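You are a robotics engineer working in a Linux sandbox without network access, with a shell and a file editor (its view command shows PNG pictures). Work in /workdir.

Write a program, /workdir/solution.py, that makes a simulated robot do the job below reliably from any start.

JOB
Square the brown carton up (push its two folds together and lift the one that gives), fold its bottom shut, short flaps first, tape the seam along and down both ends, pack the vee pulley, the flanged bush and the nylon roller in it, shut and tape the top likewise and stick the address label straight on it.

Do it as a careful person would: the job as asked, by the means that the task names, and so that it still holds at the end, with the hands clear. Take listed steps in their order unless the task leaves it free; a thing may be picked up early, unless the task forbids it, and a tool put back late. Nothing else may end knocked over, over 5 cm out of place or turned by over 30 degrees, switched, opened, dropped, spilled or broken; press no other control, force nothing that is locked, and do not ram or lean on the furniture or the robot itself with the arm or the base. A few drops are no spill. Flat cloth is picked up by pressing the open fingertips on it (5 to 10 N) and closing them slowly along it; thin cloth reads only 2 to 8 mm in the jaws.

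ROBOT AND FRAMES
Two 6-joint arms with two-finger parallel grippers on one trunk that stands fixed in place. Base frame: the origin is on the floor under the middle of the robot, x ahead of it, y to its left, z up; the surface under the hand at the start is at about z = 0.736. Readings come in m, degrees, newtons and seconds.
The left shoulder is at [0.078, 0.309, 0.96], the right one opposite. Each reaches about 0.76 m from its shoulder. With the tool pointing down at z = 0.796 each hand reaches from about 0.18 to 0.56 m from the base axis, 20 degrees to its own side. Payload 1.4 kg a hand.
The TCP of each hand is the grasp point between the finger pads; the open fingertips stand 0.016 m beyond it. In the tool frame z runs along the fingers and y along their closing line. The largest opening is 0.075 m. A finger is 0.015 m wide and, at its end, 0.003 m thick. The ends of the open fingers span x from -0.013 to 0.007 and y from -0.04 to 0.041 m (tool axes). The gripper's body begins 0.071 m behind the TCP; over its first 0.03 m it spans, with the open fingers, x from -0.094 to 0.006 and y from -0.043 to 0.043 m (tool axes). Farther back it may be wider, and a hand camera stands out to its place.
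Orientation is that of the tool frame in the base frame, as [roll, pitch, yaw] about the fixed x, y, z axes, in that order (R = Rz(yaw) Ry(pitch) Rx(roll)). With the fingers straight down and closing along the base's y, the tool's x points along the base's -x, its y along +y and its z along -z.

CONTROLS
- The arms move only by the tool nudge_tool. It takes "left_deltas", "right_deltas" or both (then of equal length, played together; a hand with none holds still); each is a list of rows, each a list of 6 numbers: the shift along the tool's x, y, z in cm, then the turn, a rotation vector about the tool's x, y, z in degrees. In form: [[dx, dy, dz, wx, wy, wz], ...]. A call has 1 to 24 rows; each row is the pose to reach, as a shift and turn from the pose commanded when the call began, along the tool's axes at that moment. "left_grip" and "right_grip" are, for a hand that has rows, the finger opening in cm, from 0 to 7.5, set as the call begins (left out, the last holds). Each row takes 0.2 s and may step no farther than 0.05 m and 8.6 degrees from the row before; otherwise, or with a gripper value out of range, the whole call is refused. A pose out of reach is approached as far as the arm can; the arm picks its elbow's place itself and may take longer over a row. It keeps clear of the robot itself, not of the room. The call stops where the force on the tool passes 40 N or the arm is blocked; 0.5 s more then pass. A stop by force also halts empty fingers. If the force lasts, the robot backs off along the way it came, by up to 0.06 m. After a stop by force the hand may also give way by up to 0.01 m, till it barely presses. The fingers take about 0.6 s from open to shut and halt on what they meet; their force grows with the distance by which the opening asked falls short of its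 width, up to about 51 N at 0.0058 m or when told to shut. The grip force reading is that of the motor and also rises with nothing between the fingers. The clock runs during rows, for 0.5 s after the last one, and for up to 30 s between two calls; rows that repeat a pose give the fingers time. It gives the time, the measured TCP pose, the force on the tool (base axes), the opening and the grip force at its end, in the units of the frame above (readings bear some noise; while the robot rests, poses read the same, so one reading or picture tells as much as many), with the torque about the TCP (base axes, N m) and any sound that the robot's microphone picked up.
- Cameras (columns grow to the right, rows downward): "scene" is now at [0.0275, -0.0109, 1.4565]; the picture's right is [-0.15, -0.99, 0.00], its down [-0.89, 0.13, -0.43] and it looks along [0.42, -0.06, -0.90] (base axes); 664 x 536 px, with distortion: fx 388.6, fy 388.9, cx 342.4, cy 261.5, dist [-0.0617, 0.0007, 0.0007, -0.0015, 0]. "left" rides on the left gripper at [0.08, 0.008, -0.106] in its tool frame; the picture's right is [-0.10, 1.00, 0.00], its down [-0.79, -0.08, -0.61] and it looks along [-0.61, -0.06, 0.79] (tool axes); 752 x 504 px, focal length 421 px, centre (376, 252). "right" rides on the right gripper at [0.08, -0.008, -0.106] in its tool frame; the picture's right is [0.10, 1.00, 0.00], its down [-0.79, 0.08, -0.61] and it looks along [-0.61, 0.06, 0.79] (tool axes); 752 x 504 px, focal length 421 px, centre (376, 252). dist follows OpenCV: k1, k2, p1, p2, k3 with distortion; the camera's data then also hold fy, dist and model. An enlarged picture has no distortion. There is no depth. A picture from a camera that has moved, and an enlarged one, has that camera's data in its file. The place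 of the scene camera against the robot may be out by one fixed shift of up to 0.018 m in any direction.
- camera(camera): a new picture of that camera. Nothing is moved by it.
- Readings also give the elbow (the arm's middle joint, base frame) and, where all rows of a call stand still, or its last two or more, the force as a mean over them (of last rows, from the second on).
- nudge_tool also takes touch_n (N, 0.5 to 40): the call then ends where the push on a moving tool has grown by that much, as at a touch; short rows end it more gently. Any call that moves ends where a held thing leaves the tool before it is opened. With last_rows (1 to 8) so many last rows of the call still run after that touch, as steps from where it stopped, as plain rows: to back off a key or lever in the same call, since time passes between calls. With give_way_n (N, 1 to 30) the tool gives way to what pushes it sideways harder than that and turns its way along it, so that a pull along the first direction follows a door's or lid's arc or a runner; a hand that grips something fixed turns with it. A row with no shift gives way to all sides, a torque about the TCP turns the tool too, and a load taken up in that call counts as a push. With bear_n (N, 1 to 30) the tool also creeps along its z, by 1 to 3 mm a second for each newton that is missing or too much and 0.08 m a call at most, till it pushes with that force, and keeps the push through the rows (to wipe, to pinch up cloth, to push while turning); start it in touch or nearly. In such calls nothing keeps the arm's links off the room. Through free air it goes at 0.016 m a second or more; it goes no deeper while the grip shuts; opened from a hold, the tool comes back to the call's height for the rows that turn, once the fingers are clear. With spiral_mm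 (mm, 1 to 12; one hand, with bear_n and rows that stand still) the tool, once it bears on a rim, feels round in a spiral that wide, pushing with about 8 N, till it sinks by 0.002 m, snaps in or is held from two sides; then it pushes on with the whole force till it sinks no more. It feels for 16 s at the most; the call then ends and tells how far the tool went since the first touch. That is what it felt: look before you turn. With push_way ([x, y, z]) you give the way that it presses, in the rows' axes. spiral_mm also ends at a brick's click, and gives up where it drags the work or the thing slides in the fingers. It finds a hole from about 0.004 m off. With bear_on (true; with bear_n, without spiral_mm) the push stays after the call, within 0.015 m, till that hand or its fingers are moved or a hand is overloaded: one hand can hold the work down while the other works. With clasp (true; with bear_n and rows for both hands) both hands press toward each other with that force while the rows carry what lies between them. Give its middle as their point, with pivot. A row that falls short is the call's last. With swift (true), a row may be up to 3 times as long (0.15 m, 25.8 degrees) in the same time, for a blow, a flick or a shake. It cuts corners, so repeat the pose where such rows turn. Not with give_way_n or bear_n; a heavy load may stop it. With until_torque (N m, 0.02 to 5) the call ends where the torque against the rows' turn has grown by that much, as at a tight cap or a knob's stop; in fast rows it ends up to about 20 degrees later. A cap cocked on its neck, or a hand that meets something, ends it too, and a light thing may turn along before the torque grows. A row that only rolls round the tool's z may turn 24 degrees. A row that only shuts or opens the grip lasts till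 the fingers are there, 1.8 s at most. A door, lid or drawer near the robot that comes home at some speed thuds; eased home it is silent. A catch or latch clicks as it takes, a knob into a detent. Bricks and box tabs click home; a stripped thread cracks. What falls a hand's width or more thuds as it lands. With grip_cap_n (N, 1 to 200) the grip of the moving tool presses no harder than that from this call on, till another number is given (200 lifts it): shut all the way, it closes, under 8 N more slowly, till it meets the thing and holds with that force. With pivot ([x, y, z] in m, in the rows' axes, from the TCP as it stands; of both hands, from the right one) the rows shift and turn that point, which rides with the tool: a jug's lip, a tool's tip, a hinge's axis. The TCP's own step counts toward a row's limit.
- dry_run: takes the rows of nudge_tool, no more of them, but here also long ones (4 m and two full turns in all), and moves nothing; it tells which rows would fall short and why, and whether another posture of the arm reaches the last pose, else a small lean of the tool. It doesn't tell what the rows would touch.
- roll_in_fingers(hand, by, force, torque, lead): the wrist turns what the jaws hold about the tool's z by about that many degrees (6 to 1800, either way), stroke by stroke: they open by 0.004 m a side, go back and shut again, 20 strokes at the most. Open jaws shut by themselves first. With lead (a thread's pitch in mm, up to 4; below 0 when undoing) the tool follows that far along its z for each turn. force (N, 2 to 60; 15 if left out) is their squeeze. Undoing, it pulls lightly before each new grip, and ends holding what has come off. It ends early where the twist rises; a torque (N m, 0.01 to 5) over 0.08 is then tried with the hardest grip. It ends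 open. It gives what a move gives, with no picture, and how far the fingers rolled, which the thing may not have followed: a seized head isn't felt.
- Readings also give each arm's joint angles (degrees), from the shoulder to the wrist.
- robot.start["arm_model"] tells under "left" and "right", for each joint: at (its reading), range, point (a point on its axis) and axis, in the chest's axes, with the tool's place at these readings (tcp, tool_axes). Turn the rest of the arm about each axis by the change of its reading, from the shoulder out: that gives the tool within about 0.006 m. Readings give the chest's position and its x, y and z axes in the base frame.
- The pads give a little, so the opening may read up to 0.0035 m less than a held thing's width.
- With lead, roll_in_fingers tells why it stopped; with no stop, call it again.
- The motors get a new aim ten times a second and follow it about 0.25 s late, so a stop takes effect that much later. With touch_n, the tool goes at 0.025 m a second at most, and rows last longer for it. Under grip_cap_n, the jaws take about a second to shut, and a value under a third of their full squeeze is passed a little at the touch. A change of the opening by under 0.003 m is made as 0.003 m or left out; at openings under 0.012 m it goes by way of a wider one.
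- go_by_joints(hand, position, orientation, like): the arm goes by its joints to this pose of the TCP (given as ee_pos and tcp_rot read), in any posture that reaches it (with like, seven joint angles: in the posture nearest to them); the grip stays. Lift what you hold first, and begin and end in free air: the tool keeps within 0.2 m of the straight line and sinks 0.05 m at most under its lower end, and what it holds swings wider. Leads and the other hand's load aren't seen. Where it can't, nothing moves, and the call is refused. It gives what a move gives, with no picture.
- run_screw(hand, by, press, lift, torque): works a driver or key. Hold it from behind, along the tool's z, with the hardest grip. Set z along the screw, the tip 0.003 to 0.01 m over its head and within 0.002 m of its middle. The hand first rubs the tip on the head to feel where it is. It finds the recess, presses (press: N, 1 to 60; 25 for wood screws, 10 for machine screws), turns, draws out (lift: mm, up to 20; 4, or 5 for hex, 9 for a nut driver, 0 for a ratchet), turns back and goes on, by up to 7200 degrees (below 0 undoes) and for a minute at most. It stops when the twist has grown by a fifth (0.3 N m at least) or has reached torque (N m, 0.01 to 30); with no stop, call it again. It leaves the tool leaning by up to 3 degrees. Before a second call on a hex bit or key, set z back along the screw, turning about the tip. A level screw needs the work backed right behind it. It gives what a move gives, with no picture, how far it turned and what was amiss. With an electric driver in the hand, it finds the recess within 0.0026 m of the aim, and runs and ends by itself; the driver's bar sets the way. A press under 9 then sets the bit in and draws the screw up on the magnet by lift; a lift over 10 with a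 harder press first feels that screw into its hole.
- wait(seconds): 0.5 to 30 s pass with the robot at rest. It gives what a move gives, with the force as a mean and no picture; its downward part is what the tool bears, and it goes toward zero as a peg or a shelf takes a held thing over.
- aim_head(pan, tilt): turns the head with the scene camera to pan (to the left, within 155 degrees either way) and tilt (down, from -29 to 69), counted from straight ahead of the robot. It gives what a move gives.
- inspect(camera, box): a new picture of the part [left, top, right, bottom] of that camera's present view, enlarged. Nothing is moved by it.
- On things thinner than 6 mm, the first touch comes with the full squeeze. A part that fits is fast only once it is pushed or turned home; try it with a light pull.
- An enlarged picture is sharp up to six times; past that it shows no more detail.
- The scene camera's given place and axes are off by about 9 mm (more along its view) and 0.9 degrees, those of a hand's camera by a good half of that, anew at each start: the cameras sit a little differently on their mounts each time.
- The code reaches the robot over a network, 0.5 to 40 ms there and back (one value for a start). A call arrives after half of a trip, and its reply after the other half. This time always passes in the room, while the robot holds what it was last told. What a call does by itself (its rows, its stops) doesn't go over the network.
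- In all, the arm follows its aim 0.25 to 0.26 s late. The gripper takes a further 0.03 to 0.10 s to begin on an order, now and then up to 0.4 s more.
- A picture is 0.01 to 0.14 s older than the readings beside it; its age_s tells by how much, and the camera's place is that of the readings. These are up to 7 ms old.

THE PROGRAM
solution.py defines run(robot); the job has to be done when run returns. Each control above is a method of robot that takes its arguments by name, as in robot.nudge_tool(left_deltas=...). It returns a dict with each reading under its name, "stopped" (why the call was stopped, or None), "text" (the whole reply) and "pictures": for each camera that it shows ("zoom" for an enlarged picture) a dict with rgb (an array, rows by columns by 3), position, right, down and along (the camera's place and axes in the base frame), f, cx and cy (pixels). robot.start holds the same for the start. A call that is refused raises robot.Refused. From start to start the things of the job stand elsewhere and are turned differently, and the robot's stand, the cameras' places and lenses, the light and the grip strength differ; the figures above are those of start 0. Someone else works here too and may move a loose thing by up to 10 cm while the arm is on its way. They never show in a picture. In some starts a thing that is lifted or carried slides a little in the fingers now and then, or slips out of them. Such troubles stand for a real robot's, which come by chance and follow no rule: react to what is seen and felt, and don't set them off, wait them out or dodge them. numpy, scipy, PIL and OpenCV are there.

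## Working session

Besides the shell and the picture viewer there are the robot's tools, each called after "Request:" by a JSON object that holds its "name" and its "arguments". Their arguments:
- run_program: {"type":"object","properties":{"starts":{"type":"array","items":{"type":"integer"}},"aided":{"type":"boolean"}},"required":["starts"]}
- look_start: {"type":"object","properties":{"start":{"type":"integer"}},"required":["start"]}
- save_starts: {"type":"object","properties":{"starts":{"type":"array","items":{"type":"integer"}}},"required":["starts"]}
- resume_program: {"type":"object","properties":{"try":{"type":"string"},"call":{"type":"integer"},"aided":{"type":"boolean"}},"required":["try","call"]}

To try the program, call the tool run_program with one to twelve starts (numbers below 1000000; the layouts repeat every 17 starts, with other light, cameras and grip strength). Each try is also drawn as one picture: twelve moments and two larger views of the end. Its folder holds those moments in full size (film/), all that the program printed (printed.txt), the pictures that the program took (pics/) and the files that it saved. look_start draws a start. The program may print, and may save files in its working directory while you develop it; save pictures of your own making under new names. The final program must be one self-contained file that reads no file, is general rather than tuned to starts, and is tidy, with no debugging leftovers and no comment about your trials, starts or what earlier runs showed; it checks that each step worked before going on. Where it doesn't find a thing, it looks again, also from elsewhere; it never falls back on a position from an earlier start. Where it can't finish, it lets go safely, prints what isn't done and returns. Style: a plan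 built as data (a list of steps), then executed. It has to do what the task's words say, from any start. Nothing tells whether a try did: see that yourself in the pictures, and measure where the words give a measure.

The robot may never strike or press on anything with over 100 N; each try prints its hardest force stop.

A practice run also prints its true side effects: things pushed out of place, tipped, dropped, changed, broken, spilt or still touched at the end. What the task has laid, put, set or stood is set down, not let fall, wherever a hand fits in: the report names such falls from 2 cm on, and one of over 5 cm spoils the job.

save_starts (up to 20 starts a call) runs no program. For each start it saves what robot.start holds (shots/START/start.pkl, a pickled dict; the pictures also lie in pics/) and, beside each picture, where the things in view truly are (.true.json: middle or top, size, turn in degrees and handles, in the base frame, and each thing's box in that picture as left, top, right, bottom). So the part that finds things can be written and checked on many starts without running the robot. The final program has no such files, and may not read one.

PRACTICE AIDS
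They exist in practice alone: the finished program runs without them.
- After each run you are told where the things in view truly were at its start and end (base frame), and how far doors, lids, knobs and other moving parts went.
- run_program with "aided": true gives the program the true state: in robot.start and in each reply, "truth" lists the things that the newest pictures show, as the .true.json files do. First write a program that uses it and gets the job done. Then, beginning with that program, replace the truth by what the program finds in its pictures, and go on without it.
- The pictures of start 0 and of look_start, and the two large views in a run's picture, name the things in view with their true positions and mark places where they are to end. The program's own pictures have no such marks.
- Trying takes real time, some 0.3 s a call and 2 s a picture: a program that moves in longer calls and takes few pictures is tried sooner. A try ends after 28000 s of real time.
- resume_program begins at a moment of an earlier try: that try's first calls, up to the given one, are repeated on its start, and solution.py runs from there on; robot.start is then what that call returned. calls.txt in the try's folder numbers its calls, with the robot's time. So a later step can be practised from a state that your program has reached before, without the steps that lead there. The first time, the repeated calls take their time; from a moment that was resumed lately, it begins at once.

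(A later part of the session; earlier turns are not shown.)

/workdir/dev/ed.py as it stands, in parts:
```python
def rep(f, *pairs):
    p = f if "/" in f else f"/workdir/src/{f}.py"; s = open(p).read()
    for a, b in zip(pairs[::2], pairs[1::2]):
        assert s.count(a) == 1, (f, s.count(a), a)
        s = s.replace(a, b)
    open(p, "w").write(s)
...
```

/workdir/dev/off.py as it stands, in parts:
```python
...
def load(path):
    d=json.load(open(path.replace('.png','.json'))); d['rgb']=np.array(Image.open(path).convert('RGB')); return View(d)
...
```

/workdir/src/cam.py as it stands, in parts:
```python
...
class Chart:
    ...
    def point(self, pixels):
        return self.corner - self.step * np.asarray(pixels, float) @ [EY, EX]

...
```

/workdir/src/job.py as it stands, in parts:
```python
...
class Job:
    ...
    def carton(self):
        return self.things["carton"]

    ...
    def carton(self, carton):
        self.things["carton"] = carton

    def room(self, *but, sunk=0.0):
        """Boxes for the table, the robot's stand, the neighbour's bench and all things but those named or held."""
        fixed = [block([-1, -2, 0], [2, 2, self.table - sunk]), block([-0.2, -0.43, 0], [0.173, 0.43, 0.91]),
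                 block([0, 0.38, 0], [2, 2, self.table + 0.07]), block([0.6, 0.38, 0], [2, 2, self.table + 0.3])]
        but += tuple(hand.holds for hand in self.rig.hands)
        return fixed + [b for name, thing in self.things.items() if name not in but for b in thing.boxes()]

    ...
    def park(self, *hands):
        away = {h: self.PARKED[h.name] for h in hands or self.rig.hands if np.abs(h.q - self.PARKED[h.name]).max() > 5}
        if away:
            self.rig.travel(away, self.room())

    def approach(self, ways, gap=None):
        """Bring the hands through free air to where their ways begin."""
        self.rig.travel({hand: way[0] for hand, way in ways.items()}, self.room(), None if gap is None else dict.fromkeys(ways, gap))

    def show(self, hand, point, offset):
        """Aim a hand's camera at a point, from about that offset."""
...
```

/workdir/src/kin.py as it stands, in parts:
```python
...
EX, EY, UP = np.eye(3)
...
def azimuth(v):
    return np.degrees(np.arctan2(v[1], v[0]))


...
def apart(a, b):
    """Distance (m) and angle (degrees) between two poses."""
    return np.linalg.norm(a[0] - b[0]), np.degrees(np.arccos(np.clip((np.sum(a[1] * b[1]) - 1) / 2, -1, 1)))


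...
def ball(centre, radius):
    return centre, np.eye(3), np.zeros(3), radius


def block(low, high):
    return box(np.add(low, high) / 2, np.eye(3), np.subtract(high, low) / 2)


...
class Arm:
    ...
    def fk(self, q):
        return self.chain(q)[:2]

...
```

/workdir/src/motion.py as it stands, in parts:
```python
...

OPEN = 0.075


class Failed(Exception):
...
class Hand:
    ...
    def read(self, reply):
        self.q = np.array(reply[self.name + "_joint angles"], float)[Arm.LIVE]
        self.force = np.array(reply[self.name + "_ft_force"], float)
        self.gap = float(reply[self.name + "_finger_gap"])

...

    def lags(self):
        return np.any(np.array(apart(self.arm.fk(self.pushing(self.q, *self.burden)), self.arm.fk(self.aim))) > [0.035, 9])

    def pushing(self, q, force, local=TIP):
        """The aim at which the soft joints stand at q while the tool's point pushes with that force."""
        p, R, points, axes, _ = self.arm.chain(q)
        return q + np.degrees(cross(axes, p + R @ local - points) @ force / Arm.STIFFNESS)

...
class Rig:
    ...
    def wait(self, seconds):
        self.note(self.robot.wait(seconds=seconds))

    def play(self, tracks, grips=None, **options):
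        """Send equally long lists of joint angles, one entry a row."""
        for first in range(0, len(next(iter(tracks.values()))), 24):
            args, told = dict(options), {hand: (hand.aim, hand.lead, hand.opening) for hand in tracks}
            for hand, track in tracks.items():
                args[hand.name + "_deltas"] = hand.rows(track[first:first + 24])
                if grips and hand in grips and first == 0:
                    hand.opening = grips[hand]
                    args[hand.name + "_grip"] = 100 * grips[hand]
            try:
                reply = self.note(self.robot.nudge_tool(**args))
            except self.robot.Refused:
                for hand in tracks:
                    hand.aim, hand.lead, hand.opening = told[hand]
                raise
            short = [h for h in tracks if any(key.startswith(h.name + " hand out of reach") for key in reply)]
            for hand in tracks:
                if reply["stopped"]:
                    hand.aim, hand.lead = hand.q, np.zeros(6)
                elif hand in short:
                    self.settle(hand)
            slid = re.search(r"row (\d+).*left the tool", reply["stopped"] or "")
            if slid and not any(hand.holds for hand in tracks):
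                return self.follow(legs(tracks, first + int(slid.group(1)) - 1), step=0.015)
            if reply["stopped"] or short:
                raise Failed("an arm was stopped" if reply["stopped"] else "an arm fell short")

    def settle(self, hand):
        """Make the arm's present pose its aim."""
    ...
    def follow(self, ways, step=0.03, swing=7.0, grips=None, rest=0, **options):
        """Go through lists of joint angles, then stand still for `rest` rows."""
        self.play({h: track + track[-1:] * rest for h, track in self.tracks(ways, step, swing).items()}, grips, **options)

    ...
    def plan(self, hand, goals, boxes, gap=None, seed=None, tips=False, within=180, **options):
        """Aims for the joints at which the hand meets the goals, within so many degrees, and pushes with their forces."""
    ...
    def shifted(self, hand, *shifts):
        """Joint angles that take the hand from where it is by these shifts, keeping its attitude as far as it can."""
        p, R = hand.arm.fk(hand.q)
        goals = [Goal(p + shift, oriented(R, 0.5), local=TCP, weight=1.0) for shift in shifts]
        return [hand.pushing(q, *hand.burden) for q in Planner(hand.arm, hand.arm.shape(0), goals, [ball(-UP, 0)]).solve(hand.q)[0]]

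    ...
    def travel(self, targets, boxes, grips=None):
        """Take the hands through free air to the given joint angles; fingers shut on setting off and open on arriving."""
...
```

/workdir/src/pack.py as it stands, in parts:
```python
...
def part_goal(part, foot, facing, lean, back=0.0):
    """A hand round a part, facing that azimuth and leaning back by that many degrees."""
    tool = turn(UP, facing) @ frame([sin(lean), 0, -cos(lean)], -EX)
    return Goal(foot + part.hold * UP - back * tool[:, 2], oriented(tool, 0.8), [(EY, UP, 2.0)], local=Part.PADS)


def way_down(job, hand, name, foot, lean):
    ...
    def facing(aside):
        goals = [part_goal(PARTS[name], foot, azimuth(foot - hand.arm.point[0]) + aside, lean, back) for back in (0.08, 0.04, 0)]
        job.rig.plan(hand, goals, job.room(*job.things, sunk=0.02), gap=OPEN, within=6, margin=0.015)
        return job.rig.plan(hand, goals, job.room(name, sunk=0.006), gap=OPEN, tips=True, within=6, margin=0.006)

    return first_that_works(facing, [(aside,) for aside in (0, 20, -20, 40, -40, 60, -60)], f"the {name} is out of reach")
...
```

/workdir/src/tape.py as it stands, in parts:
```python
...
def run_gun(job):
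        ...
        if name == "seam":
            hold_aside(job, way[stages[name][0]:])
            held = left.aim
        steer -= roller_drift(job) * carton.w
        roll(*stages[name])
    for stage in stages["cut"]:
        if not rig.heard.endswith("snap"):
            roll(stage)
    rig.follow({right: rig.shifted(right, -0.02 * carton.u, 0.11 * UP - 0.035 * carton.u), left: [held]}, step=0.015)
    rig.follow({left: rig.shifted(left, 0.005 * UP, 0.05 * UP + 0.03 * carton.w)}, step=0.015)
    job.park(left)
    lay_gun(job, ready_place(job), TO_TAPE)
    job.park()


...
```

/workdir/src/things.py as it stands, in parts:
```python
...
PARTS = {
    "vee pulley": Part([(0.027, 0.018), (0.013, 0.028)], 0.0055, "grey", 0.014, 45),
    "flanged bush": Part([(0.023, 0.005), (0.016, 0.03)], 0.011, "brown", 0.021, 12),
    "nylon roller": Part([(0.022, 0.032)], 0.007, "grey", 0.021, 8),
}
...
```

```bash
cd /workdir && cat src/survey.py src/eyes.py; sed -n 150,392p src/kin.py | head -160
```

```text
# ---------------------------------------------------------------- looking round

VIEWPOINTS = {
    "left": [
        [-30, -15, 140, 40, 30, 65], [10, 40, 65, 75, 80, -85], [20, 55, 65, 55, 25, 95],
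        [25, 65, 35, 75, 35, 95], [30, 35, 75, 60, 100, 100], [50, 65, 25, 65, 85, 95],
        [65, 10, 130, 0, 120, -90], [75, 10, 135, 35, 155, -105], [75, 65, 40, 65, 145, -85],
    ],
    "right": [
        [-50, 40, 70, 70, 85, -95], [-40, 40, 70, 60, 90, 80], [-20, 25, 105, 70, 25, 95],
        [0, 55, 60, 60, 155, -90], [5, 10, 130, 5, 60, 100], [15, 65, 30, 75, 55, 35],
        [20, 30, 110, 25, 160, -105], [50, 45, 55, 70, 95, -100], [70, -10, 130, 70, 135, -15],
    ],
}


def find_furniture(job):
    """Find the table's edge and the leaflet."""
    view, colours, _ = job.eyes.sight()
    chart = Chart(job.table, 0.003, x=(1.3, 0.1))

    def largest(mask, gap):
        found = chart.patches(grown(grown(view.sample(chart.points, mask.astype(np.uint8)), gap), -gap))
        if not found:
            raise Failed("the table is not as expected")
        return found[0]

    job.edge = cv2.convexHull(largest(colours.wood & (colours.light > -0.4), -3)[:, :2].astype(np.float32))[:, 0]
    paper = (colours.light > 0.12) & (colours.warmth < -0.04) & (colours.warmth > -0.25)
    rim = largest(grown(grown(solid(paper), -4), 4), 2)
    front = rim[rim[:, 0] < rim[:, 0].min() + 0.15]
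    fit = Fit((view, view.outline([rim]) > 0, colours.wood))
    guess = Leaflet([front[:, 0].min() + 0.02, (front[:, 1].min() + front[:, 1].max()) / 2, job.table])
    leaflet = job.accept("leaflet", fit, fit.best(guess.moved, [0.02, 0.02, 8]), 0.3)
    job.drawings = [view.place + view.ray(rim[:, 0]) for rim in rims((colours.warmth > 0.1) & view.outline(leaflet.hulls()))]


def calibrate(job):
    """Show the table to both hands' cameras in several postures, to learn where cameras, fingers and table truly are."""
    rig, eyes = job.rig, job.eyes
    job.park()
    eyes.aim(job.table)
    find_furniture(job)
    chart = Chart(job.table)
    above = np.zeros(chart.points.shape, np.uint8)
    for y in (0.1, -0.55, -0.2):
        view = eyes.look(np.array([0.5, y, job.table]), 0.65)
        inside = view.sample(chart.points, np.ones(view.rgb.shape[:2], np.float32)) > 0.999
        above[inside] = view.sample(chart.points)[inside]
    shots = {hand: [] for hand in rig.hands}
    for hand in rig.hands:
        for posture in VIEWPOINTS[hand.name]:
            rig.travel({hand: np.array(posture, float)}, job.room(sunk=-0.09), {hand: OPEN})
            rig.wait(0.5)
            shots[hand].append((hand.q, eyes.picture(hand.name)))
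        rig.travel({hand: job.PARKED[hand.name]}, job.room(sunk=-0.09))
    job.table = eyes.calibrate(chart, above, shots)


def find_flat_carton(job):
    view, colours, _ = job.eyes.sight()
    chart = Chart(job.table + 0.008, 0.003, (0.85, 0.15), (0.3, -0.8))
    patches = chart.patches(grown(grown(view.sample(chart.points, (colours.brown & ~colours.orange).astype(np.uint8)), -3), 5))
    if not patches:
        raise Failed("the carton is not to be seen")
    middle, yaw, _, _ = oblong(patches[0])
    u = heading(wrap(yaw + 90, 180) - 90)
    return job.see_carton(Carton(middle, frame(cross(u, UP), u), Carton.FLAT), skew=False)


def find_things(job):
    find_furniture(job)
    find_flat_carton(job)
    for _ in ("in the whole picture", "enlarged"):
        job.see_gun()
        job.see_label()
    for name in PARTS:
        job.see_part(name)
    job.gun_home = job.things["gun"]
    choose_places(job)


def choose_places(job):
    """Decide where the carton is to be squared up and where it is to stand, within both hands' reach and clear of what stays."""
    fixed = Obstacles([b for name in ("leaflet", "label", "gun") for b in job.things[name].boxes()])

    def lack(points, room):
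        return np.maximum(room - fixed.gaps(points).min(axis=1), 0).max()

    def flat_cost(flat):
        edges = flat.centre + np.array([[u, 0.02, n] for u in np.linspace(-0.18, 0.18, 5) for n in np.linspace(-0.123, 0.123, 5)]) @ flat.axes.T
        hands = flat.centre + np.array([[-0.26, 0.07, -0.05], [0.26, 0.04, -0.1], [0.26, 0.04, 0], [0.26, 0.04, 0.1]]) @ flat.axes.T
        return 5 * lack(edges, 0.03) + 2 * lack(hands, 0.04) + np.linalg.norm(flat.centre[:2] - [0.43, -0.22])

    def upright(bearing):
        foot = (job.rig.left.arm.point[0] + 0.535 * heading(bearing)) * [1, 1, 0] + job.table * UP
        return Carton(foot, turn(UP, bearing + 5)).resting(job.table)

    def upright_cost(bearing):
        carton = upright(bearing)
        hands = carton.centre + np.array([[0.24, 0, -0.03], [0.12, 0.09, -0.06], [0, 0.13, -0.06], [-0.105, 0.1, -0.06]]) @ carton.axes.T
        return lack(hands, 0.04) + 3 * max(0, 0.012 - job.inset(carton.fold(-1))) + 0.002 * abs(bearing + 45)

    flats = [Carton([x, y, job.carton.centre[2]], frame(-EX, -EY), Carton.FLAT) for x in np.arange(0.41, 0.46, 0.01) for y in np.arange(-0.28, -0.17, 0.01)]
    job.flat, job.upright = min(flats, key=flat_cost), upright(min(range(-53, -39), key=upright_cost))
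    say("places", job.flat.centre, brief(job.upright))  #D
# ---------------------------------------------------------------- the cameras


def grain(rgb, wood):
    """The fine pattern of the wood in a picture from above, and where there is wood."""
    mask = grown(grown(Colours(rgb, wood).wood, 1), -6).astype(np.float32)
    light = np.log(rgb.sum(axis=2) + 12.0) * mask
    fine, coarse = (blur(light, sigma) / (blur(mask, sigma) + 1e-6) for sigma in (0.9, 4))
    return np.clip(fine - coarse, -0.06, 0.06) * mask, mask


def match_grain(seen, known, reach, half=18):
    """Pairs of pixels at which two pictures from above show the same piece of wood."""
    (pattern, mask), pairs, edge = seen, [], half + reach
    other, wood = (np.pad(part, edge) for part in known)
    other += (1 - wood) * np.random.default_rng(0).normal(0, 0.012, wood.shape)
    for row, col in half + half * np.argwhere(cv2.blur(mask, (2 * half,) * 2)[half:-half:half, half:-half:half] > 0.8):
        piece = pattern[row - half:row + half, col - half:col + half]
        score = cv2.matchTemplate(other[row:row + 2 * edge, col:col + 2 * edge], piece, cv2.TM_CCOEFF_NORMED)
        _, best, _, (x, y) = cv2.minMaxLoc(score)
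        if best > 0.55 and 0 < x < 2 * reach and 0 < y < 2 * reach:
            fine = [(a - c) / (2 * (a - 2 * b + c) - 1e-9) for a, b, c in (score[y, x - 1:x + 2], score[y - 1:y + 2, x])]
            pairs.append([col, row, col + x - reach + fine[0], row + y - reach + fine[1]])
    pairs = np.array(pairs).reshape(-1, 2, 2).transpose(1, 0, 2)
    if pairs.shape[1] < 12:
        return pairs[:, :0]
    agree = cv2.findHomography(pairs[0].copy(), pairs[1].copy(), cv2.RANSAC, 1.5)[1].ravel() > 0
    return pairs[:, agree & (agree.sum() >= 12)]


def tie_points(view, wood, chart, known):
    """Pixels of a hand's picture and the points of the chart that they show; none if the wood is not recognised."""
    def shifted(x):
        return view.posed(view.place + 0.02 * x[:3], tilted(4 * x[3:]) @ view.axes)

    guess, soft = view, blur(view.rgb, 0.8)
    for reach in (50, 8, 4):
        seen, same = match_grain(grain(guess.sample(chart.points, soft), wood), known, reach)
        pixels, points = guess.pixel(chart.point(seen)), chart.point(same)
        if not len(pixels):
            break
        guess = shifted(least_squares(lambda x: np.r_[(shifted(x).pixel(points) - pixels).ravel(), x], np.zeros(6), loss="soft_l1").x)
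    return pixels[::1 + len(pixels) // 40], points[::1 + len(pixels) // 40]


class Eyes:
    """The three cameras, with what is known of their true places and colours."""

    HEAD = {"pan": -15, "tilt": 55}
    FINGERTIPS = np.array([[0.004, -0.0395, 0.016], [0.004, 0.0395, 0.016]])

    def __init__(self, rig):
        self.rig, self.robot = rig, rig.robot
        self.shift, self.swing, self.mounts, self.wood, self.whole = np.zeros(3), np.eye(3), {}, {}, None
        for hand in rig.hands:
            (p, R), view = hand.arm.fk(hand.q), self.picture(hand.name)
            self.mounts[hand] = R.T @ (view.place - p), R.T @ view.axes

    def picture(self, camera):
        return View(self.robot.camera(camera=camera)["pictures"][camera])

    def aim(self, table):
        """Turn the head to the table and learn the colour of the wood."""
        self.rig.note(self.robot.aim_head(**self.HEAD))
        self.rig.wait(0.5)
        self.whole = self.picture("scene")
        self.wood[None] = np.median(tones(self.whole.sample(Chart(table, 0.003, (0.7, 0.35), (0.28, -0.75)).points)), axis=(0, 1))

    def look(self, middle=None, size=None):
        """A picture from the head, of everything or of so many metres round a point."""
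        if middle is None:
            view = self.picture("scene")
        else:
            whole, extent = self.corrected(self.whole), np.array(self.whole.rgb.shape[1::-1])
            half = extent / 2 * min(1, size * whole.K[0, 0] / ((middle - whole.place) @ whole.axes[:, 2]) / extent[0])
            at = np.clip(whole.pixel(middle), half, extent - half)
            view = View(self.robot.inspect(camera="scene", box=[int(n) for n in np.r_[at - half, at + half]])["pictures"]["zoom"])
        return self.corrected(view)

    def corrected(self, view):
        return view.posed(view.place + self.shift, self.swing @ view.axes)

    def mounted(self, view, hand, q):
        (p, R), (place, axes) = hand.arm.fk(q), self.mounts[hand]
        return view.posed(p + R @ place, R @ axes)

    def sight(self, middle=None, size=None, hand=None):
        """A picture from the head or from a hand, its colours, and where the arms may hide something."""
        self.rig.wait(0.5)
        view = self.mounted(self.picture(hand.name), hand, hand.q) if hand else self.look(middle, size)
        arms = [b for h in self.rig.hands for b in h.balls(room=0.005 if h is hand else 0.015)]
        return view, Colours(view.rgb, self.wood[hand]), view.behind(arms)

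    def fingertips(self, hand, views):
        """Where the hand's camera shows the two open fingertips: as the tops of what is dark in most pictures."""
        dark = np.median([tones(view.rgb)[..., 0] for view in views], axis=0) < self.wood[hand][0] - 0.55
        dark, found = np.argwhere(grown(grown(dark, -1), 1))[:, ::-1], []
        for expected in views[0].posed(*self.mounts[hand]).pixel(self.FINGERTIPS):
            near = dark[np.linalg.norm(dark - expected, axis=1) < 55]
            if not len(near):
                raise Failed(f"the {hand.name} camera does not show its fingers")
            top = near[:, 1].min()
            found.append([near[near[:, 1] <= top + 2, 0].mean(), top])
        return np.array(found)

    def calibrate(self, chart, above, shots):
        """Find the errors of cameras and joints from the wood that head and hands both saw. Gives the table's height."""
        known, ties, tips, stated = grain(above, self.wood[None]), [], {}, dict(self.mounts)
        for hand, taken in shots.items():
            seen = np.vstack([view.sample(chart.points)[known[1] > 0] for _, view in taken])
            self.wood[hand] = np.median(tones(seen[None, seen[:, 1] > 70])[0], axis=0)
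            tips[hand] = self.fingertips(hand, [view for _, view in taken])
            found = [(hand, q, view, *tie_points(view, self.wood[hand], chart, known)) for q, view in taken]
            found = [tie for tie in found if len(tie[3])]
            if len(found) < 4:
                raise Failed(f"the {hand.name} camera does not recognise the table")
            ties += found

        def misses(x):
            self.shift, self.swing, table = 0.012 * x[:3], tilted(0.9 * x[3:6]), chart.corner[2] + 0.007 * x[6]
            out, head = [x], self.whole.place + self.shift
            for hand, y in zip(shots, x[7:].reshape(2, -1)):
                hand.arm = hand.stated.bent(2 * y[:6], 0.3 * y[12:].reshape(6, 3))
                self.mounts[hand] = stated[hand][0] + 0.005 * y[6:9], tilted(0.5 * y[9:12]) @ stated[hand][1]
                out.append((shots[hand][0][1].posed(*self.mounts[hand]).pixel(self.FINGERTIPS) - tips[hand]).ravel() / 2)
            for hand, q, view, pixels, points in ties:
                rays = (points - self.whole.place) @ self.swing.T
                out.append((self.mounted(view, hand, q).pixel(head + rays * (table - head[2]) / rays[:, 2:]) - pixels).ravel() / 3)
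            return np.concatenate(out)

        best = least_squares(misses, np.zeros(67), loss="cauchy", f_scale=3, max_nfev=25).x
        if np.median(np.abs(misses(best))) > 0.6:
            raise Failed("the cameras do not agree")
        calib_note(self, best, misses(best), ties)  #D
        return chart.corner[2] + 0.007 * best[6]


class Fit:
    """Moves a thing's outline onto the pixels that look like it and off those that do not."""

    def __init__(self, *evidence):
        self.evidence = [(view, like.astype(np.uint8), (unlike & ~like).astype(np.uint8)) for view, like, unlike in evidence]

    def score(self, thing):
        hulls, total = thing.hulls(), 0
        for view, like, unlike in self.evidence:
            mask = view.outline(hulls)
            total += cv2.countNonZero(mask & like) - cv2.countNonZero(mask & unlike)
        return total

    def best(self, make, steps):
        """The best of the things that make(changes) gives; the search begins with changes of these sizes."""
        x = np.zeros(len(steps))
        for size in (1, -0.5, 0.2):
            options = {"initial_simplex": x + size * np.eye(len(x) + 1, len(x), -1), "xatol": 0.02, "fatol": 5, "maxfev": 80 * len(x)}
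            x = minimize(lambda x: x @ x - self.score(make(x * steps)), x, method="Nelder-Mead", options=options).x
        return make(x * steps)

    def agreement(self, thing):
        """How well the pixels along the outline bear it out, from -1 to 1, and the share of the thing that is in sight."""
        right, wrong, shown = 0, 0, 0.0
        for view, like, unlike in self.evidence:
            mask = view.outline(thing.hulls()) > 0
            inner, outer = grown(mask, -2) & ~grown(mask, -8), grown(mask, 8) & ~grown(mask, 2)
            right += int(like[inner].sum() + unlike[outer].sum())
            wrong += int(unlike[inner].sum() + like[outer].sum())
            shown = max(shown, like[mask].sum() / (mask.sum() + 1))
        return (right - wrong) / (right + wrong + 1), shown

    def bent(self, offsets, tilts):
        """This arm with its joints' zeros and axes off by so many degrees."""
        arm = copy.copy(self)
        arm.at = self.at - offsets
        arm._set(self.tcp, self.tool, self.point, np.array([unit(a) for a in self.axis + np.radians(tilts)]))
        return arm

    def chain(self, q):
        """Tool place and axes, the joints' points and axes, and how each link has turned."""
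        a = np.radians(np.asarray(q) - self.at)[:, None, None]
        steps = np.eye(3) + np.sin(a) * self.K + (1 - np.cos(a)) * self.KK
        R, t = np.eye(3), np.zeros(3)
        points, axes, turns = np.empty((6, 3)), np.empty((6, 3)), np.empty((6, 3, 3))
        for i in range(6):
            points[i], axes[i] = R @ self.point[i] + t, R @ self.axis[i]
            turns[i] = R = R @ steps[i]
            t = points[i] - R @ self.point[i]
        return R @ self.tcp + t, R @ self.tool, points, axes, turns

    def fk(self, q):
        return self.chain(q)[:2]

    def jac(self, q):
        p, R, points, axes, _ = self.chain(q)
        return p, R, np.vstack([cross(axes, p - points).T, axes.T])

    def ik(self, p, R, q, margin=1.5):
        """Joint angles near q for a tool pose, and what they miss it by (m)."""
        lo, hi = self.range[:, 0] + margin, self.range[:, 1] - margin
        q = np.clip(q, lo, hi)
        for _ in range(40):
            p0, R0, J = self.jac(q)
            e = np.r_[p - p0, 0.1 * rotvec(R @ R0.T)]
            miss = np.linalg.norm(e)
            if miss < 1e-5:
                break
            J[3:] *= 0.1
            pull = J.T @ e
            J[:, ((q <= lo) & (pull < 0)) | ((q >= hi) & (pull > 0))] = 0
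            step = np.degrees(np.linalg.solve(J.T @ J + (1e-6 + 0.05 * miss ** 2) * np.eye(6), J.T @ e))
            new = np.clip(q + step * min(1, 20 / max(np.abs(step).max(), 1e-9)), lo, hi)
            if np.abs(new - q).max() < 1e-3:
                break
            q = new
        return q, miss

    def beside(self, q, shift):
        """Joint angles near q that shift the tool."""
        p, R = self.fk(q)
        return self.ik(p + shift, R, q)[0]

    def shape(self, gap, load=(), tips=True):
        """Balls that cover the arm and its load: the link of each, its place on the link, its radius."""
        finger = [(0.0, 0.002, 0.010, 0.005), (-0.004, 0.003, -0.006, 0.008)] if tips else []
        finger += [(-0.022, 0.002, -0.016, 0.009), (-0.004, 0.008, -0.028, 0.012), (-0.04, 0.006, -0.034, 0.012),
                   (-0.006, 0.023, -0.052, 0.013), (-0.04, 0.023, -0.052, 0.013), (-0.078, 0.006, -0.056, 0.013)]
        tool = [(x, s * (gap / 2 + y), z, r) for x, y, z, r in finger for s in (1, -1)]
        tool += [(x, y, -0.072, 0.016) for x in (-0.009, -0.044, -0.079) for y in (-0.03, 0, 0.03)]
        tool += [(-0.044, 0, z, 0.033) for z in (-0.105, -0.135, -0.166)]
        tool += [(0.088, 0, -0.114, 0.019), (0.055, 0, -0.117, 0.01), (0.02, 0, -0.12, 0.01)] + list(load)
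        balls = [(5, self.tcp + self.tool @ b[:3], b[3]) for b in tool]
        shoulder, elbow, wrist = self.point[1:4]
        balls += [(3, wrist + [x, 0, -0.074], 0.036) for x in (0.035, 0.07)] + [(3, wrist, 0.046)]
        balls += [(2, wrist - [x, 0, 0], r) for x, r in ((0.05, 0.036), (0.1, 0.036), (0.15, 0.042), (0.2, 0.055), (0.245, 0.07))]
        balls += [(1, shoulder + (elbow - shoulder) * t, r) for t, r in ((0.5, 0.05), (0.75, 0.055), (1.0, 0.065))]
        link, place, radius = (np.array(part) for part in zip(*balls))
        return link, place - self.point[link], radius

    def cover(self, chain, shape):
        link, place, _ = shape
        return chain[2][link] + np.einsum("bij,bj->bi", chain[4][link], place)

    def sweep(self, Q, shape):
        return np.array([self.cover(self.chain(q), shape) for q in Q])


class Router:
    """Finds a way through free air between two postures, on a road map of random postures."""

    def __init__(self, arm, shape, boxes, start, end, margin):
        self.arm, self.shape, self.obstacles = arm, shape, Obstacles(boxes)
        self.start, self.end, self.margin = start, end, margin
        self.anchors = arm.sweep([start, end], shape)
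        self.slack = self.obstacles.gaps(self.anchors) - shape[2][:, None] - 0.002

    def free(self, Q):
        """Which postures keep the margin; near the two ends, less of it is asked."""
        centres = self.arm.sweep(Q, self.shape)
        need = self.margin
        for anchor, slack in zip(self.anchors, self.slack):
            need = np.minimum(need, slack + 0.2 * np.linalg.norm(centres - anchor, axis=2, keepdims=True))
        return (self.obstacles.gaps(centres) - self.shape[2][:, None] >= need).all(axis=(1, 2))

    def postures(self, random, count):
        lo, hi = (self.arm.range + Planner.JOINT_ROOM[:, None] * [1, -1]).T
        near = []
        for q in (self.start, self.end):
            p, R = self.arm.fk(q)
            near += [self.arm.ik(p + far * way, R, q, 6)[0] for far in (0.05, 0.12) for way in (UP, -R[:, 2])]
        line = self.start + random.random((count, 1)) * (self.end - self.start)
        line += random.random((count, 1)) ** 2 * (Arm.UPRIGHT - line) * [0, 1, 0.7, 0.3, 0.5, 0]
        Q = np.vstack([near, np.clip(line + random.normal(size=(count, 6)) * 25 * random.random((count, 1)), lo, hi)])
        return np.vstack([self.start, self.end, Q[self.free(Q)]])

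    def joined(self, a, b):
        return self.free(np.linspace(a, b, 3 + int(np.linalg.norm((a - b) * Arm.LEVERS) / 2.5))[1:-1]).all()

    def solve(self):
        if self.joined(self.start, self.end):
            return [self.end]
        Q = self.postures(np.random.default_rng(0), 120)
        cost, checked = np.linalg.norm((Q[:, None] - Q) * Arm.LEVERS, axis=2) + 3, set()
        for _ in range(400):
            before, path = dijkstra(cost, indices=1, return_predecessors=True)[1], [0]
            if before[0] < 0:
                break
            while path[-1] != 1:
                path.append(before[path[-1]])
            for a, b in zip(path, path[1:]):
                if (a, b) not in checked and not self.joined(Q[a], Q[b]):
                    cost[a, b] = cost[b, a] = np.inf
                    break
                checked.add((a, b))
            else:
                return list(Q[path[1:]])
        return None


class Goal:
    """A wish for one moment of a motion.

    The tool's point `local` is to lie at `point`. Each entry of `along` and
    `across` is (tool vector, room vector, weight in mm a degree): the two are
    to be parallel, or square to each other. The point pushes with `force`.
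    """

    def __init__(self, point, along=(), across=(), local=TIP, weight=3.0, force=(0, 0, 0)):
        self.point, self.along, self.across = point, list(along), list(across)
        self.local, self.weight, self.force = np.asarray(local, float), weight, np.asarray(force, float)


def oriented(R, weight):
    """Entries of Goal.along that ask for the tool axes R."""
    return [(axis, R @ axis, weight * 0.7) for axis in np.eye(3)]


class Planner:
    """Finds joint angles for a list of goals by least squares."""

    MARGIN = 0.008
    JOINT_ROOM = np.array([6, 6, 8, 7, 9, 5])

    def __init__(self, arm, shape, goals, boxes, smooth=0.03, margin=MARGIN):
        self.arm, self.shape, self.goals, self.smooth, self.margin = arm, shape, goals, smooth, margin
        self.obstacles = Obstacles(boxes)

    def terms(self, q, goal):
        """Misses (mm) at one goal, and how they change with each joint (per degree)."""
        chain = p, R, points, axes, _ = self.arm.chain(q)
```

```bash
cd /workdir && cat dev/ed.py && cat > /tmp/e1.py <<'EOF'
exec(open('/workdir/dev/ed.py').read())
rep('pack', '''        goals = [part_goal(PARTS[name], foot, azimuth(foot - hand.arm.point[0]) + aside, lean, back) for back in (0.08, 0.04, 0)]
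        job.rig.plan(hand, goals, job.room(*job.things, sunk=0.02), gap=OPEN, within=6, margin=0.015)
        return job.rig.plan(hand, goals, job.room(name, sunk=0.006), gap=OPEN, tips=True, within=6, margin=0.006)
''', '''        stages, slack = ((min(lean, 25), 0.09), (lean, 0.045), (lean, 0)), [25, 6, 6]
        goals = [part_goal(PARTS[name], foot, azimuth(foot - hand.arm.point[0]) + aside, *stage) for stage in stages]
        job.rig.plan(hand, goals, job.room(*job.things, sunk=0.02), gap=OPEN, within=slack, margin=0.015)
        return job.rig.plan(hand, goals, job.room(name, sunk=0.006), gap=OPEN, tips=True, within=slack, margin=0.006)
''')
EOF
grep -n "stopped\|left the tool" runs/079_start12/say.txt | head; grep -n "left the tool" runs/079_start12/calls.txt | head -5; cat dev/debug.py 2>/dev/null | head -150; ls dev
```

```text
def rep(f, *pairs):
    p = f if "/" in f else f"/workdir/src/{f}.py"; s = open(p).read()
    for a, b in zip(pairs[::2], pairs[1::2]):
        assert s.count(a) == 1, (f, s.count(a), a)
        s = s.replace(a, b)
    open(p, "w").write(s)
def cut(f, start, end, new):
    p = f"/workdir/src/{f}.py"; s = open(p).read(); a = s.index(start); b = s.index(end, a) if end else len(s)
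    open(p, "w").write(s[:a] + new + s[b:])
66:222 ! nudge_tool stopped=stopped in row 1 (left hand): the held thing left the tool; the commanded pose is now the  {}
99:308 ! nudge_tool stopped=None {'heard': 'rip, rip, rip'}
100:309 ! nudge_tool stopped=None {'heard': 'rip, rip, rip'}
103:315 ! nudge_tool stopped=None {'heard': 'rip, rip, rip, rip'}
104:316 ! nudge_tool stopped=None {'heard': 'rip, rip, rip'}
113:329 ! nudge_tool stopped=None {'heard': 'snap'}
134:382 ! nudge_tool stopped=None {'heard': 'rip, rip'}
135:383 ! nudge_tool stopped=None {'heard': 'rip, rip, rip'}
138:389 ! nudge_tool stopped=None {'heard': 'rip, rip, rip, rip'}
139:390 ! nudge_tool stopped=None {'heard': 'rip, rip, rip'}
import pickle, json, time, sys
np.set_printoptions(precision=3, suppress=True, linewidth=170)
STD = set("stopped text clock truth pictures".split()) | {"chest position", "chest axes", "head pan, tilt"} | {
    f"{h}_{k}" for h in ("left", "right") for k in ("ee_pos", "tcp_rot", "ft_force", "wrist_torque", "finger_gap", "gripper_force", "joint angles", "elbow")}
LOG = []
def say(*a):
    LOG.append(f"{SPY.n if SPY else 0} " + " ".join(str(x) for x in a))
    if globals().get("LOUD"): print(LOG[-1])
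SPY = None
class Spy:
    def __init__(self, robot, base=0):
        global SPY
        SPY = self
        self._r, self.log, self.Refused, self.n = robot, [], robot.Refused, base
        self.start = dict(robot.start); self.truth, self.fresh, self.states, self.clock = {}, {}, {}, 0
        self._take(self.start)
    def _take(self, r):
        self.clock = r.get("clock", self.clock)
        if r.get("truth"):
            self.fresh = {t["name"]: t for t in r["truth"]}; self.truth.update(self.fresh)
    def __getattr__(self, name):
        if name.startswith("__") or name == "roller": raise AttributeError(name)
        def call(**kw):
            self.n += 1
            r = getattr(self._r, name)(**kw)
            self._take(r)
            for cam, pic in r.get("pictures", {}).items():
                if name in ("camera", "inspect") and not globals().get("DRY"):
                    stem = f"p{self.n:04d}_{kw['camera'][0]}{'z' if cam == 'zoom' else ''}"
                    cv2.imwrite(stem + ".png", np.asarray(pic["rgb"])[..., ::-1], [cv2.IMWRITE_PNG_COMPRESSION, 1])
                    json.dump({k: np.asarray(v).tolist() for k, v in pic.items() if k != "rgb"}, open(stem + ".json", "w"))
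            self.log.append((self.n, name, kw, {k: v for k, v in r.items() if k not in ("pictures", "text")}))
            extra = {k: v for k, v in r.items() if k not in STD and "joints allow" not in k and "stops so" not in k and "mean force" not in k and "stopped in" not in k}
            if name not in ("inspect", "camera") and (extra or r["stopped"]):
                say(f"! {name} stopped={str(r['stopped'])[:90]} {extra}"[:260])
            return r
        return call
    def save(self):
        pickle.dump(self.log, open("log.pkl", "wb")); pickle.dump(self.states, open("states.pkl", "wb")); open("say.txt", "w").write("\n".join(LOG) + "\n")

def freeze(o, memo):
    if isinstance(o, Spy): return ("@robot",)
    if isinstance(o, dict): return ("@dict", [(freeze(k, memo), freeze(v, memo)) for k, v in o.items()])
    if isinstance(o, (list, tuple, set)): return ("@" + type(o).__name__, [freeze(v, memo) for v in o])
    if type(o).__name__ in globals() and hasattr(o, "__dict__"):
        if id(o) in memo: return ("@ref", id(o))
        memo.add(id(o)); d = dict(o.__dict__)
        if "rgb" in d: d["rgb"] = d["rgb"].shape
        return ("@obj", id(o), type(o).__name__, freeze(d, memo))
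    return ("@raw", o)
def thaw(f, memo):
    k = f[0]
    if k == "@robot": return SPY
    if k == "@dict": return {thaw(a, memo): thaw(b, memo) for a, b in f[1]}
    if k in ("@list", "@tuple", "@set"): return {"@list": list, "@tuple": tuple, "@set": set}[k](thaw(v, memo) for v in f[1])
    if k == "@ref": return memo[f[1]]
    if k == "@obj":
        o = memo[f[1]] = globals()[f[2]].__new__(globals()[f[2]]); o.__dict__.update(thaw(f[3], memo))
        if f[2] == "Part": o.__dict__.update({k: v for p in PARTS.values() if p.radius == o.radius for k, v in p.__dict__.items() if k not in ("foot", "axes")})
        if "rgb" in o.__dict__: o.rgb = np.zeros(o.rgb, np.uint8)
        return o
    return f[1]
def step_note(job, index, what):
    SPY.states[index] = (SPY.n, pickle.dumps(freeze(job, set()))); say(f"== {index} {what} t={SPY.clock:.0f}"); SPY.save()
    return index == globals().get("UNTIL")
def begin(robot):
    if "RESUME" not in globals():
        robot = Spy(robot); return robot, Job(robot), 0
    robot = Spy(robot, RESUME[1]); job = thaw(pickle.loads(bytes.fromhex(RESUME[2])), {})
    job.rig.__dict__.setdefault("heard", "")
    if not globals().get("DRY"): job.rig.note(robot.start)
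    for k, v in globals().get("FRESH", {}).items(): job.__dict__.setdefault(k, v)
    return robot, job, RESUME[0]
def fail_note(job, trouble):
    import traceback
    if not globals().get("DRY") and "carton" in job.things: st(job, "at failure"); job.eyes.look(job.carton.centre, 0.9)
    say("FAILED", trouble, "<-", " ".join(f.name for f in traceback.extract_tb(trouble.__traceback__)[1:])); SPY.save()
_run = run
def run(robot):
    try:
        _run(robot)
        if not globals().get("DRY"): SPY.camera(camera="scene"); robot.aim_head(pan=-150, tilt=-20)
    finally: SPY.save()

def true_carton(like):
    T = {n[13:]: t for n, t in SPY.fresh.items() if n.startswith("brown carton")}
    old = {n[13:]: t for n, t in SPY.truth.items() if n.startswith("brown carton")}
    th = [t["now"] if "back" not in n else 180 - t["now"] for n, t in list(T.items()) + list(old.items()) if "wall" in n]
    if not th: return None
    th = th[0]; model, names, P = Carton(np.zeros(3), np.eye(3), th), ["front", "right", "back", "left"], []
    for n, t in T.items():
        w = (n or "front wall").split()
        if w[-1] == "wall": P.append((model.wall(names.index(w[0]))[0], t["centre"]))
        if w[-1] == "flap": P.append((model.flap(names.index(w[0]) + 4 * (w[1] == "top"))[0], t["pivot"]))
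        if n == "inside": P.append((model.wall(0)[0] + [0, 0.0765, 0.042], t["top"]))
    if len(P) < 3 or np.linalg.svd(np.diff([p[0] for p in P], axis=0))[1][1] < 0.02: return None
    A, B = (np.array(x) for x in zip(*P))
    axes = Rot.align_vectors(B - B.mean(0), A - A.mean(0))[0].as_matrix(); centre = B.mean(0) - axes @ A.mean(0)
    sides = ["front", "right", "back", "left"]; ends = ["bottom", "top"]
    if axes[:, 2] @ like.n < 0:
        axes = axes * [1, -1, -1]; th = 180 - th; sides = ["back", "right", "front", "left"]; ends = ends[::-1]
    if axes[:, 0] @ like.u < 0:
        axes = axes * [-1, -1, 1]; sides = sides[2:] + sides[:2]
    return Carton(centre, axes, th, [old.get(f"{s} {e} flap", {"now": 0})["now"] for e in ends for s in sides])
def brief(c):
    return f"{c.centre.round(3)} az={azimuth(c.u if abs(c.u[2]) < 0.7 else cross(c.w, UP)):.0f} nz={np.degrees(np.arccos(np.clip(c.n[2], -1, 1))):.0f} th={c.skew:.0f} {c.flaps[:4].round().astype(int)}"
def mm(v): return (1000 * np.asarray(v)).round().astype(int)
def st(job, tag, pic=False, size=0.5):
    c = true_carton(job.carton); L, R = job.rig.hands
    lag = lambda h: mm(job.carton.axes.T @ (h.arm.fk(h.aim)[0] - h.arm.fk(h.q)[0]))
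    say(tag, c and brief(c), f"gaps {L.gap*1000:.0f} {R.gap*1000:.0f} lag", lag(L), lag(R))
    if pic and globals().get("PICS"):
        job.eyes.picture(pic) if isinstance(pic, str) else job.eyes.look((c or job.carton).centre + 0.03 * UP, size)
TRUE_NAMES = {"gun": "red tape gun", "label": "address label"}
def fit_note(job, name, fit, thing, agreement, shown):
    s = f"see {name} a={agreement:.2f} s={shown:.2f} "
    if name == "carton":
        c = true_carton(thing); s += brief(thing)
        if c: s += f" err {mm(thing.centre - c.centre)} {np.degrees(rotvec(thing.axes @ c.axes.T))[2]:.1f} th {thing.skew - c.skew:.0f} fl {(thing.flaps - c.flaps)[:4].round().astype(int)}"
    else:
        t = SPY.fresh.get(TRUE_NAMES.get(name, name)); s += f"{thing.foot.round(3)} {azimuth(thing.axes[:, 0]):.0f}"
        if t: s += f" err {mm((thing.at([0.0965 * (name == 'leaflet'), 0, 0]) - t['centre'])[:2])} {wrap(azimuth(thing.axes[:, 0]) - t['yaw'], 90) * (name not in PARTS):.1f}"
    say(s)
    if fit and not globals().get("DRY"):
        for i, (view, like, unlike) in enumerate(fit.evidence):
            im = view.rgb.copy(); m = view.outline(thing.hulls()) > 0
            im[(like == 0) & (unlike == 0), 2] = 160; im[(like > 0) & ~grown(like, -1)] = 0, 255, 0; im[m & ~grown(m, -1)] = 255, 0, 0
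            cv2.imwrite(f"p{SPY.n:04d}_fit{i}.jpg", im[..., ::-1])
def plan_note(hand, planner, Q, miss, depth):
    off = max([np.degrees(np.arccos(np.clip(hand.arm.fk(q)[1] @ a @ b, -1, 1))) for q, g in zip(Q, planner.goals) for a, b, _ in g.along] + [0])
    if miss > 0.003 or depth > -0.003 or off > 20:
        f = sys._getframe(2)
        while f.f_code.co_name.startswith("<"): f = f.f_back
        if f.f_code.co_name in ("facing", "clasp_ways", "label_way") and "clasp" not in [f.f_back.f_code.co_name]: return
        say(f"plan {hand.name} in {f.f_code.co_name}: miss {1000*miss:.0f} depth {1000*depth:.0f} off {off:.0f}")
def calib_note(eyes, x, r, ties):
    t = SPY.truth.get("address label")
    say("calib ties", len(ties), "med", np.median(np.abs(r)).round(2), "tips", r[67:75].round(1), "max", np.abs(x).max().round(1), "table err", t and mm(0.74 + 0.007 * x[6] - t["centre"][2] + 0.075))
def gun_note(job, tag, camera, pic=False):
    g, R, c = SPY.fresh.get("red tape gun") or SPY.fresh.get("tape gun"), job.rig.right, job.carton
    t = true_carton(c); s = f"gun {tag} gap {R.gap*1000:.1f} roller {mm(c.axes.T @ (R.place(in_hand(Gun.ROLLER)) - c.rim))}"
    SPY.roller = true_roller(job)
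    if g and t: s += f" true {SPY.roller} F {(c.axes.T @ R.force).round()} {brief(t)}"
    say(s)
    if pic: job.eyes.picture("right")
def true_roller(job):
    g, t, R = SPY.fresh.get("red tape gun"), true_carton(job.carton), job.rig.right
    if not g or not t: return None
    M = R.arm.fk(R.q)[1]; pitch = np.degrees(np.arcsin(M[:, 0] @ t.u)); gx = heading(g["yaw"]) * abs(sin(pitch)) - cos(pitch) * UP
    gz = unit(-M[:, 2] + (M[:, 2] @ gx) * gx)
aid.py
build.py
cam.py
debug.py
descents.py
devtools.py
dry.py
dry_extra.py
ed.py
fake.py
flaps.py
grain.py
gun.py
kin.py
lay.py
mk.py
model.py
motion.py
off.py
old
pack.py
say.sh
space.py
sum.sh
t_a.py
t_clasp.py
t_crease.py
t_left.py
t_look.py
t_open.py
t_place.py
t_rolled.py
t_tape.py
t_tips.py
tapes.py
tile.py
turnover.py
x6.py
```

```bash
cd /workdir && python3 - <<'EOF'
import pickle
L=pickle.load(open('runs/079_start12/log.pkl','rb'))
for n,name,kw,r in L:
    if 220<=n<=225:
        print(n,name,{k:(len(v) if isinstance(v,list) else v) for k,v in kw.items()},r['stopped'],r['left_ee_pos'],r['right_ee_pos'])
EOF
sed -n 310,392p src/kin.py
```

```text
220 nudge_tool {'left_deltas': 1, 'right_deltas': 1} None [0.4199, 0.0406, 0.9332] [0.5524, -0.1131, 0.9888]
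221 nudge_tool {'grip_cap_n': 20, 'left_deltas': 17, 'left_grip': 2.4} None [0.4121, 0.0376, 0.9023] [0.5502, -0.1107, 0.9892]
222 nudge_tool {'right_deltas': 1, 'right_grip': 7.5} stopped in row 1 (left hand): the held thing left the tool; the commanded pose is now the measured one [0.4124, 0.0384, 0.9033] [0.5501, -0.111, 0.9895]
223 nudge_tool {'right_deltas': 1} None [0.4124, 0.0383, 0.9032] [0.551, -0.1082, 0.9874]
224 nudge_tool {'right_deltas': 4} None [0.4124, 0.0383, 0.9032] [0.5523, -0.1095, 1.0505]
225 nudge_tool {'right_deltas': 2} None [0.4124, 0.0383, 0.9032] [0.5922, -0.1685, 1.0585]
        mm, at = np.radians(1000), p + R @ goal.local
        misses, rows = [1000 * goal.weight * (at - goal.point)], [mm * goal.weight * cross(axes, at - points).T]
        for own, way, weight in goal.along:
            misses.append(np.degrees(weight) * (R @ own - way))
            rows.append(weight * cross(axes, R @ own).T)
        for own, way, weight in goal.across:
            misses.append([np.degrees(weight) * (R @ own) @ way])
            rows.append([weight * cross(axes, R @ own) @ way])
        centres = self.arm.cover(chain, self.shape)
        dist, away = self.obstacles.distance(centres)
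        depth = self.shape[2] + self.margin - dist
        hit = depth > 0
        if hit.any():
            moves = np.einsum("bji,bi->bj", cross(axes, centres[hit, None] - points), away[hit])
            misses.append(1500 * depth[hit])
            rows.append(-1.5 * mm * moves * (np.arange(6) <= self.shape[0][hit, None]))
        beyond = q - np.clip(q, self.arm.range[:, 0] + self.JOINT_ROOM, self.arm.range[:, 1] - self.JOINT_ROOM)
        return np.concatenate(misses + [4 * beyond]), np.vstack(rows + [4 * np.diag(beyond != 0)])

    def system(self, Q, which):
        n = len(Q)
        D = np.kron(np.diff(np.eye(n), axis=0), np.eye(6)) * self.smooth
        H = D.T @ D
        g = H @ Q.ravel()
        cost = g @ Q.ravel()
        for i, k in enumerate(which):
            r, J = self.terms(Q[i], self.goals[k])
            H[6 * i:6 * i + 6, 6 * i:6 * i + 6] += J.T @ J
            g[6 * i:6 * i + 6] += J.T @ r
            cost += r @ r
        return cost, H, g

    def refine(self, Q, which=None, rounds=60):
        which = range(len(Q)) if which is None else which
        Q, damping = np.array(Q, float), 0.3
        cost, H, g = self.system(Q, which)
        for _ in range(rounds):
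            step = np.linalg.solve(H + damping * np.eye(len(g)), -g).reshape(Q.shape)
            trial = np.clip(Q + step, self.arm.range[:, 0] + 2, self.arm.range[:, 1] - 2)
            got = self.system(trial, which)
            if got[0] < cost:
                done = cost - got[0] < 1e-4 * cost + 1e-3 and damping < 0.01
                Q, (cost, H, g), damping = trial, got, damping / 4
                if done:
                    break
            else:
                damping = damping * 6 + 1e-4
                if damping > 1e4:
                    break
        return Q, cost

    def solve(self, seed=None):
        """Best joint angles for all goals, from the seed or else from several postures that face the middle goal."""
        n = len(self.goals)
        if seed is None:
            first = n // 2
            facing = azimuth(self.goals[first].point - self.arm.point[0]) * self.arm.axis[0][2]
            seeds = [[facing, 20, 110, 10, 90, roll] for roll in (0, 80, -80)]
        else:
            first, seeds = 0, [seed]
        tried, best = [], None
        for q in seeds:
            Q = np.zeros((n, 6))
            Q[first] = self.refine([q], [first])[0][0]
            if any(np.abs(Q[first] - other).max() < 5 for other in tried):
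                continue
            tried.append(Q[first].copy())
            for k in list(range(first + 1, n)) + list(range(first - 1, -1, -1)):
                Q[k] = self.refine([Q[k - 1 if k > first else k + 1]], [k], 15)[0][0]
            got = self.refine(Q)
            if best is None or got[1] < best[1]:
                best = got
        return best

    def faults(self, Q):
        """At each goal: the miss of its point and the deepest reach into an obstacle (m), and the miss of its attitude (degrees)."""
        faults = []
        for q, goal in zip(Q, self.goals):
            chain = p, R, *_ = self.arm.chain(q)
            depth = (self.shape[2] - self.obstacles.distance(self.arm.cover(chain, self.shape))[0]).max()
            askew = np.degrees(np.arccos(min([1] + [R @ own @ way for own, way, _ in goal.along])))
            faults.append([np.linalg.norm(p + R @ goal.local - goal.point), depth, askew])
        return np.transpose(faults)
```

```bash
cd /workdir && cat >> /tmp/e1.py <<'EOF'
rep('motion', '''            for hand in tracks:
                if reply["stopped"]:
                    hand.aim, hand.lead = hand.q, np.zeros(6)
                elif hand in short:
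                    self.settle(hand)
''', '''            for hand in self.hands if reply["stopped"] else short:
                self.settle(hand)
''', '''    def lags(self):
        return np.any(np.array(apart(self.arm.fk(self.pushing(self.q, *self.burden)), self.arm.fk(self.aim))) > [0.035, 9])
''', '''    def lags(self, limits=(0.035, 9)):
        return np.any(np.array(apart(self.arm.fk(self.pushing(self.q, *self.burden)), self.arm.fk(self.aim))) > limits)
''', 'goals, [ball(-UP, 0)]).solve', 'goals, [STAND]).solve', '''OPEN = 0.075
''', '''OPEN = 0.075
STAND = block([-0.2, -0.43, 0], [0.173, 0.43, 0.91])
''')
rep('job', '''        fixed = [block([-1, -2, 0], [2, 2, self.table - sunk]), block([-0.2, -0.43, 0], [0.173, 0.43, 0.91]),
''', '''        fixed = [block([-1, -2, 0], [2, 2, self.table - sunk]), STAND,
''', '''            self.rig.travel(away, self.room())

''', '''            self.rig.travel(away, self.room())
            self.rig.wait(0.5)
        for hand in away:
            if not hand.holds and hand.lags((0.01, 4)):
                self.rig.settle(hand)

''')
rep('tape', '''    rig.follow({right: rig.shifted(right, -0.02 * carton.u, 0.11 * UP - 0.035 * carton.u), left: [held]}, step=0.015)
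    rig.follow({left: rig.shifted(left, 0.005 * UP, 0.05 * UP + 0.03 * carton.w)}, step=0.015)
    job.park(left)
''', '''    rig.follow({right: rig.shifted(right, -0.02 * carton.u, 0.02 * UP - 0.025 * carton.u), left: [held]}, step=0.015)
    rig.follow({left: rig.shifted(left, 0.005 * UP, 0.05 * UP + 0.03 * carton.w)}, step=0.015)
    job.park(left)
    rig.follow({right: rig.shifted(right, 0.09 * UP - 0.01 * carton.u)}, step=0.015)
''')
EOF
python3 /tmp/e1.py; sed -n 1,200p runs/079_start11/say.txt | grep -n -A40 "== 4 " | cut -c1-200
```

```text
58:192 == 4 bend the carton open t=272
59-195 over [ 0.434 -0.061  0.803] az=-86 nz=90 th=116 [0 0 0 0] gaps 0 0 lag [7 4 2] [-9 -4 -1]
60-200 see carton a=0.95 s=0.97 [ 0.414 -0.124  0.83 ] az=-87 nz=90 th=70 [0 0 0 0] err [-21  -1  25] -0.5 th 4 fl [0 0 0 0]
61-200 == 5 stand it bottom up t=303
62-200 plan right in stand_up: miss 0 depth -15 off 21
63-204 pinched [ 0.438 -0.12   0.817] az=-87 nz=83 th=66 [ 0  0 -5  0] gaps 0 3 lag [ 1 -7  3] [ 0 -1  1]
64-206 turned [ 0.553 -0.039  0.881] az=-45 nz=31 th=80 [0 0 1 0] gaps 0 2 lag [ 1 -7  3] [ -3 -24  11]
65-213 see carton a=0.68 s=0.95 [ 0.393 -0.115  0.879] az=-73 nz=0 th=91 [0 0 0 0] err [-73  16  78] 0.2 th 30 fl [0 0 0 0]
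66-213 at failure [ 0.466 -0.13   0.801] az=-74 nz=90 th=61 [0 0 0 0] gaps 0 75 lag [-1 -2 -7] [1 1 0]
67-214 FAILED the carton is not to be seen <- stand_up see_carton accept
68-216 plan right in stand_up: miss 0 depth -79 off 21
69-216 at failure [ 0.466 -0.13   0.801] az=-74 nz=90 th=61 [0 0 0 0] gaps 0 75 lag [-1  0  0] [0 0 0]
70-217 FAILED no free way for the arm <- stand_up approach travel
71-219 plan right in stand_up: miss 0 depth -79 off 21
72-219 at failure [ 0.466 -0.13   0.801] az=-74 nz=90 th=61 [0 0 0 0] gaps 0 75 lag [0 0 0] [0 0 0]
73-220 FAILED no free way for the arm <- stand_up approach travel
```

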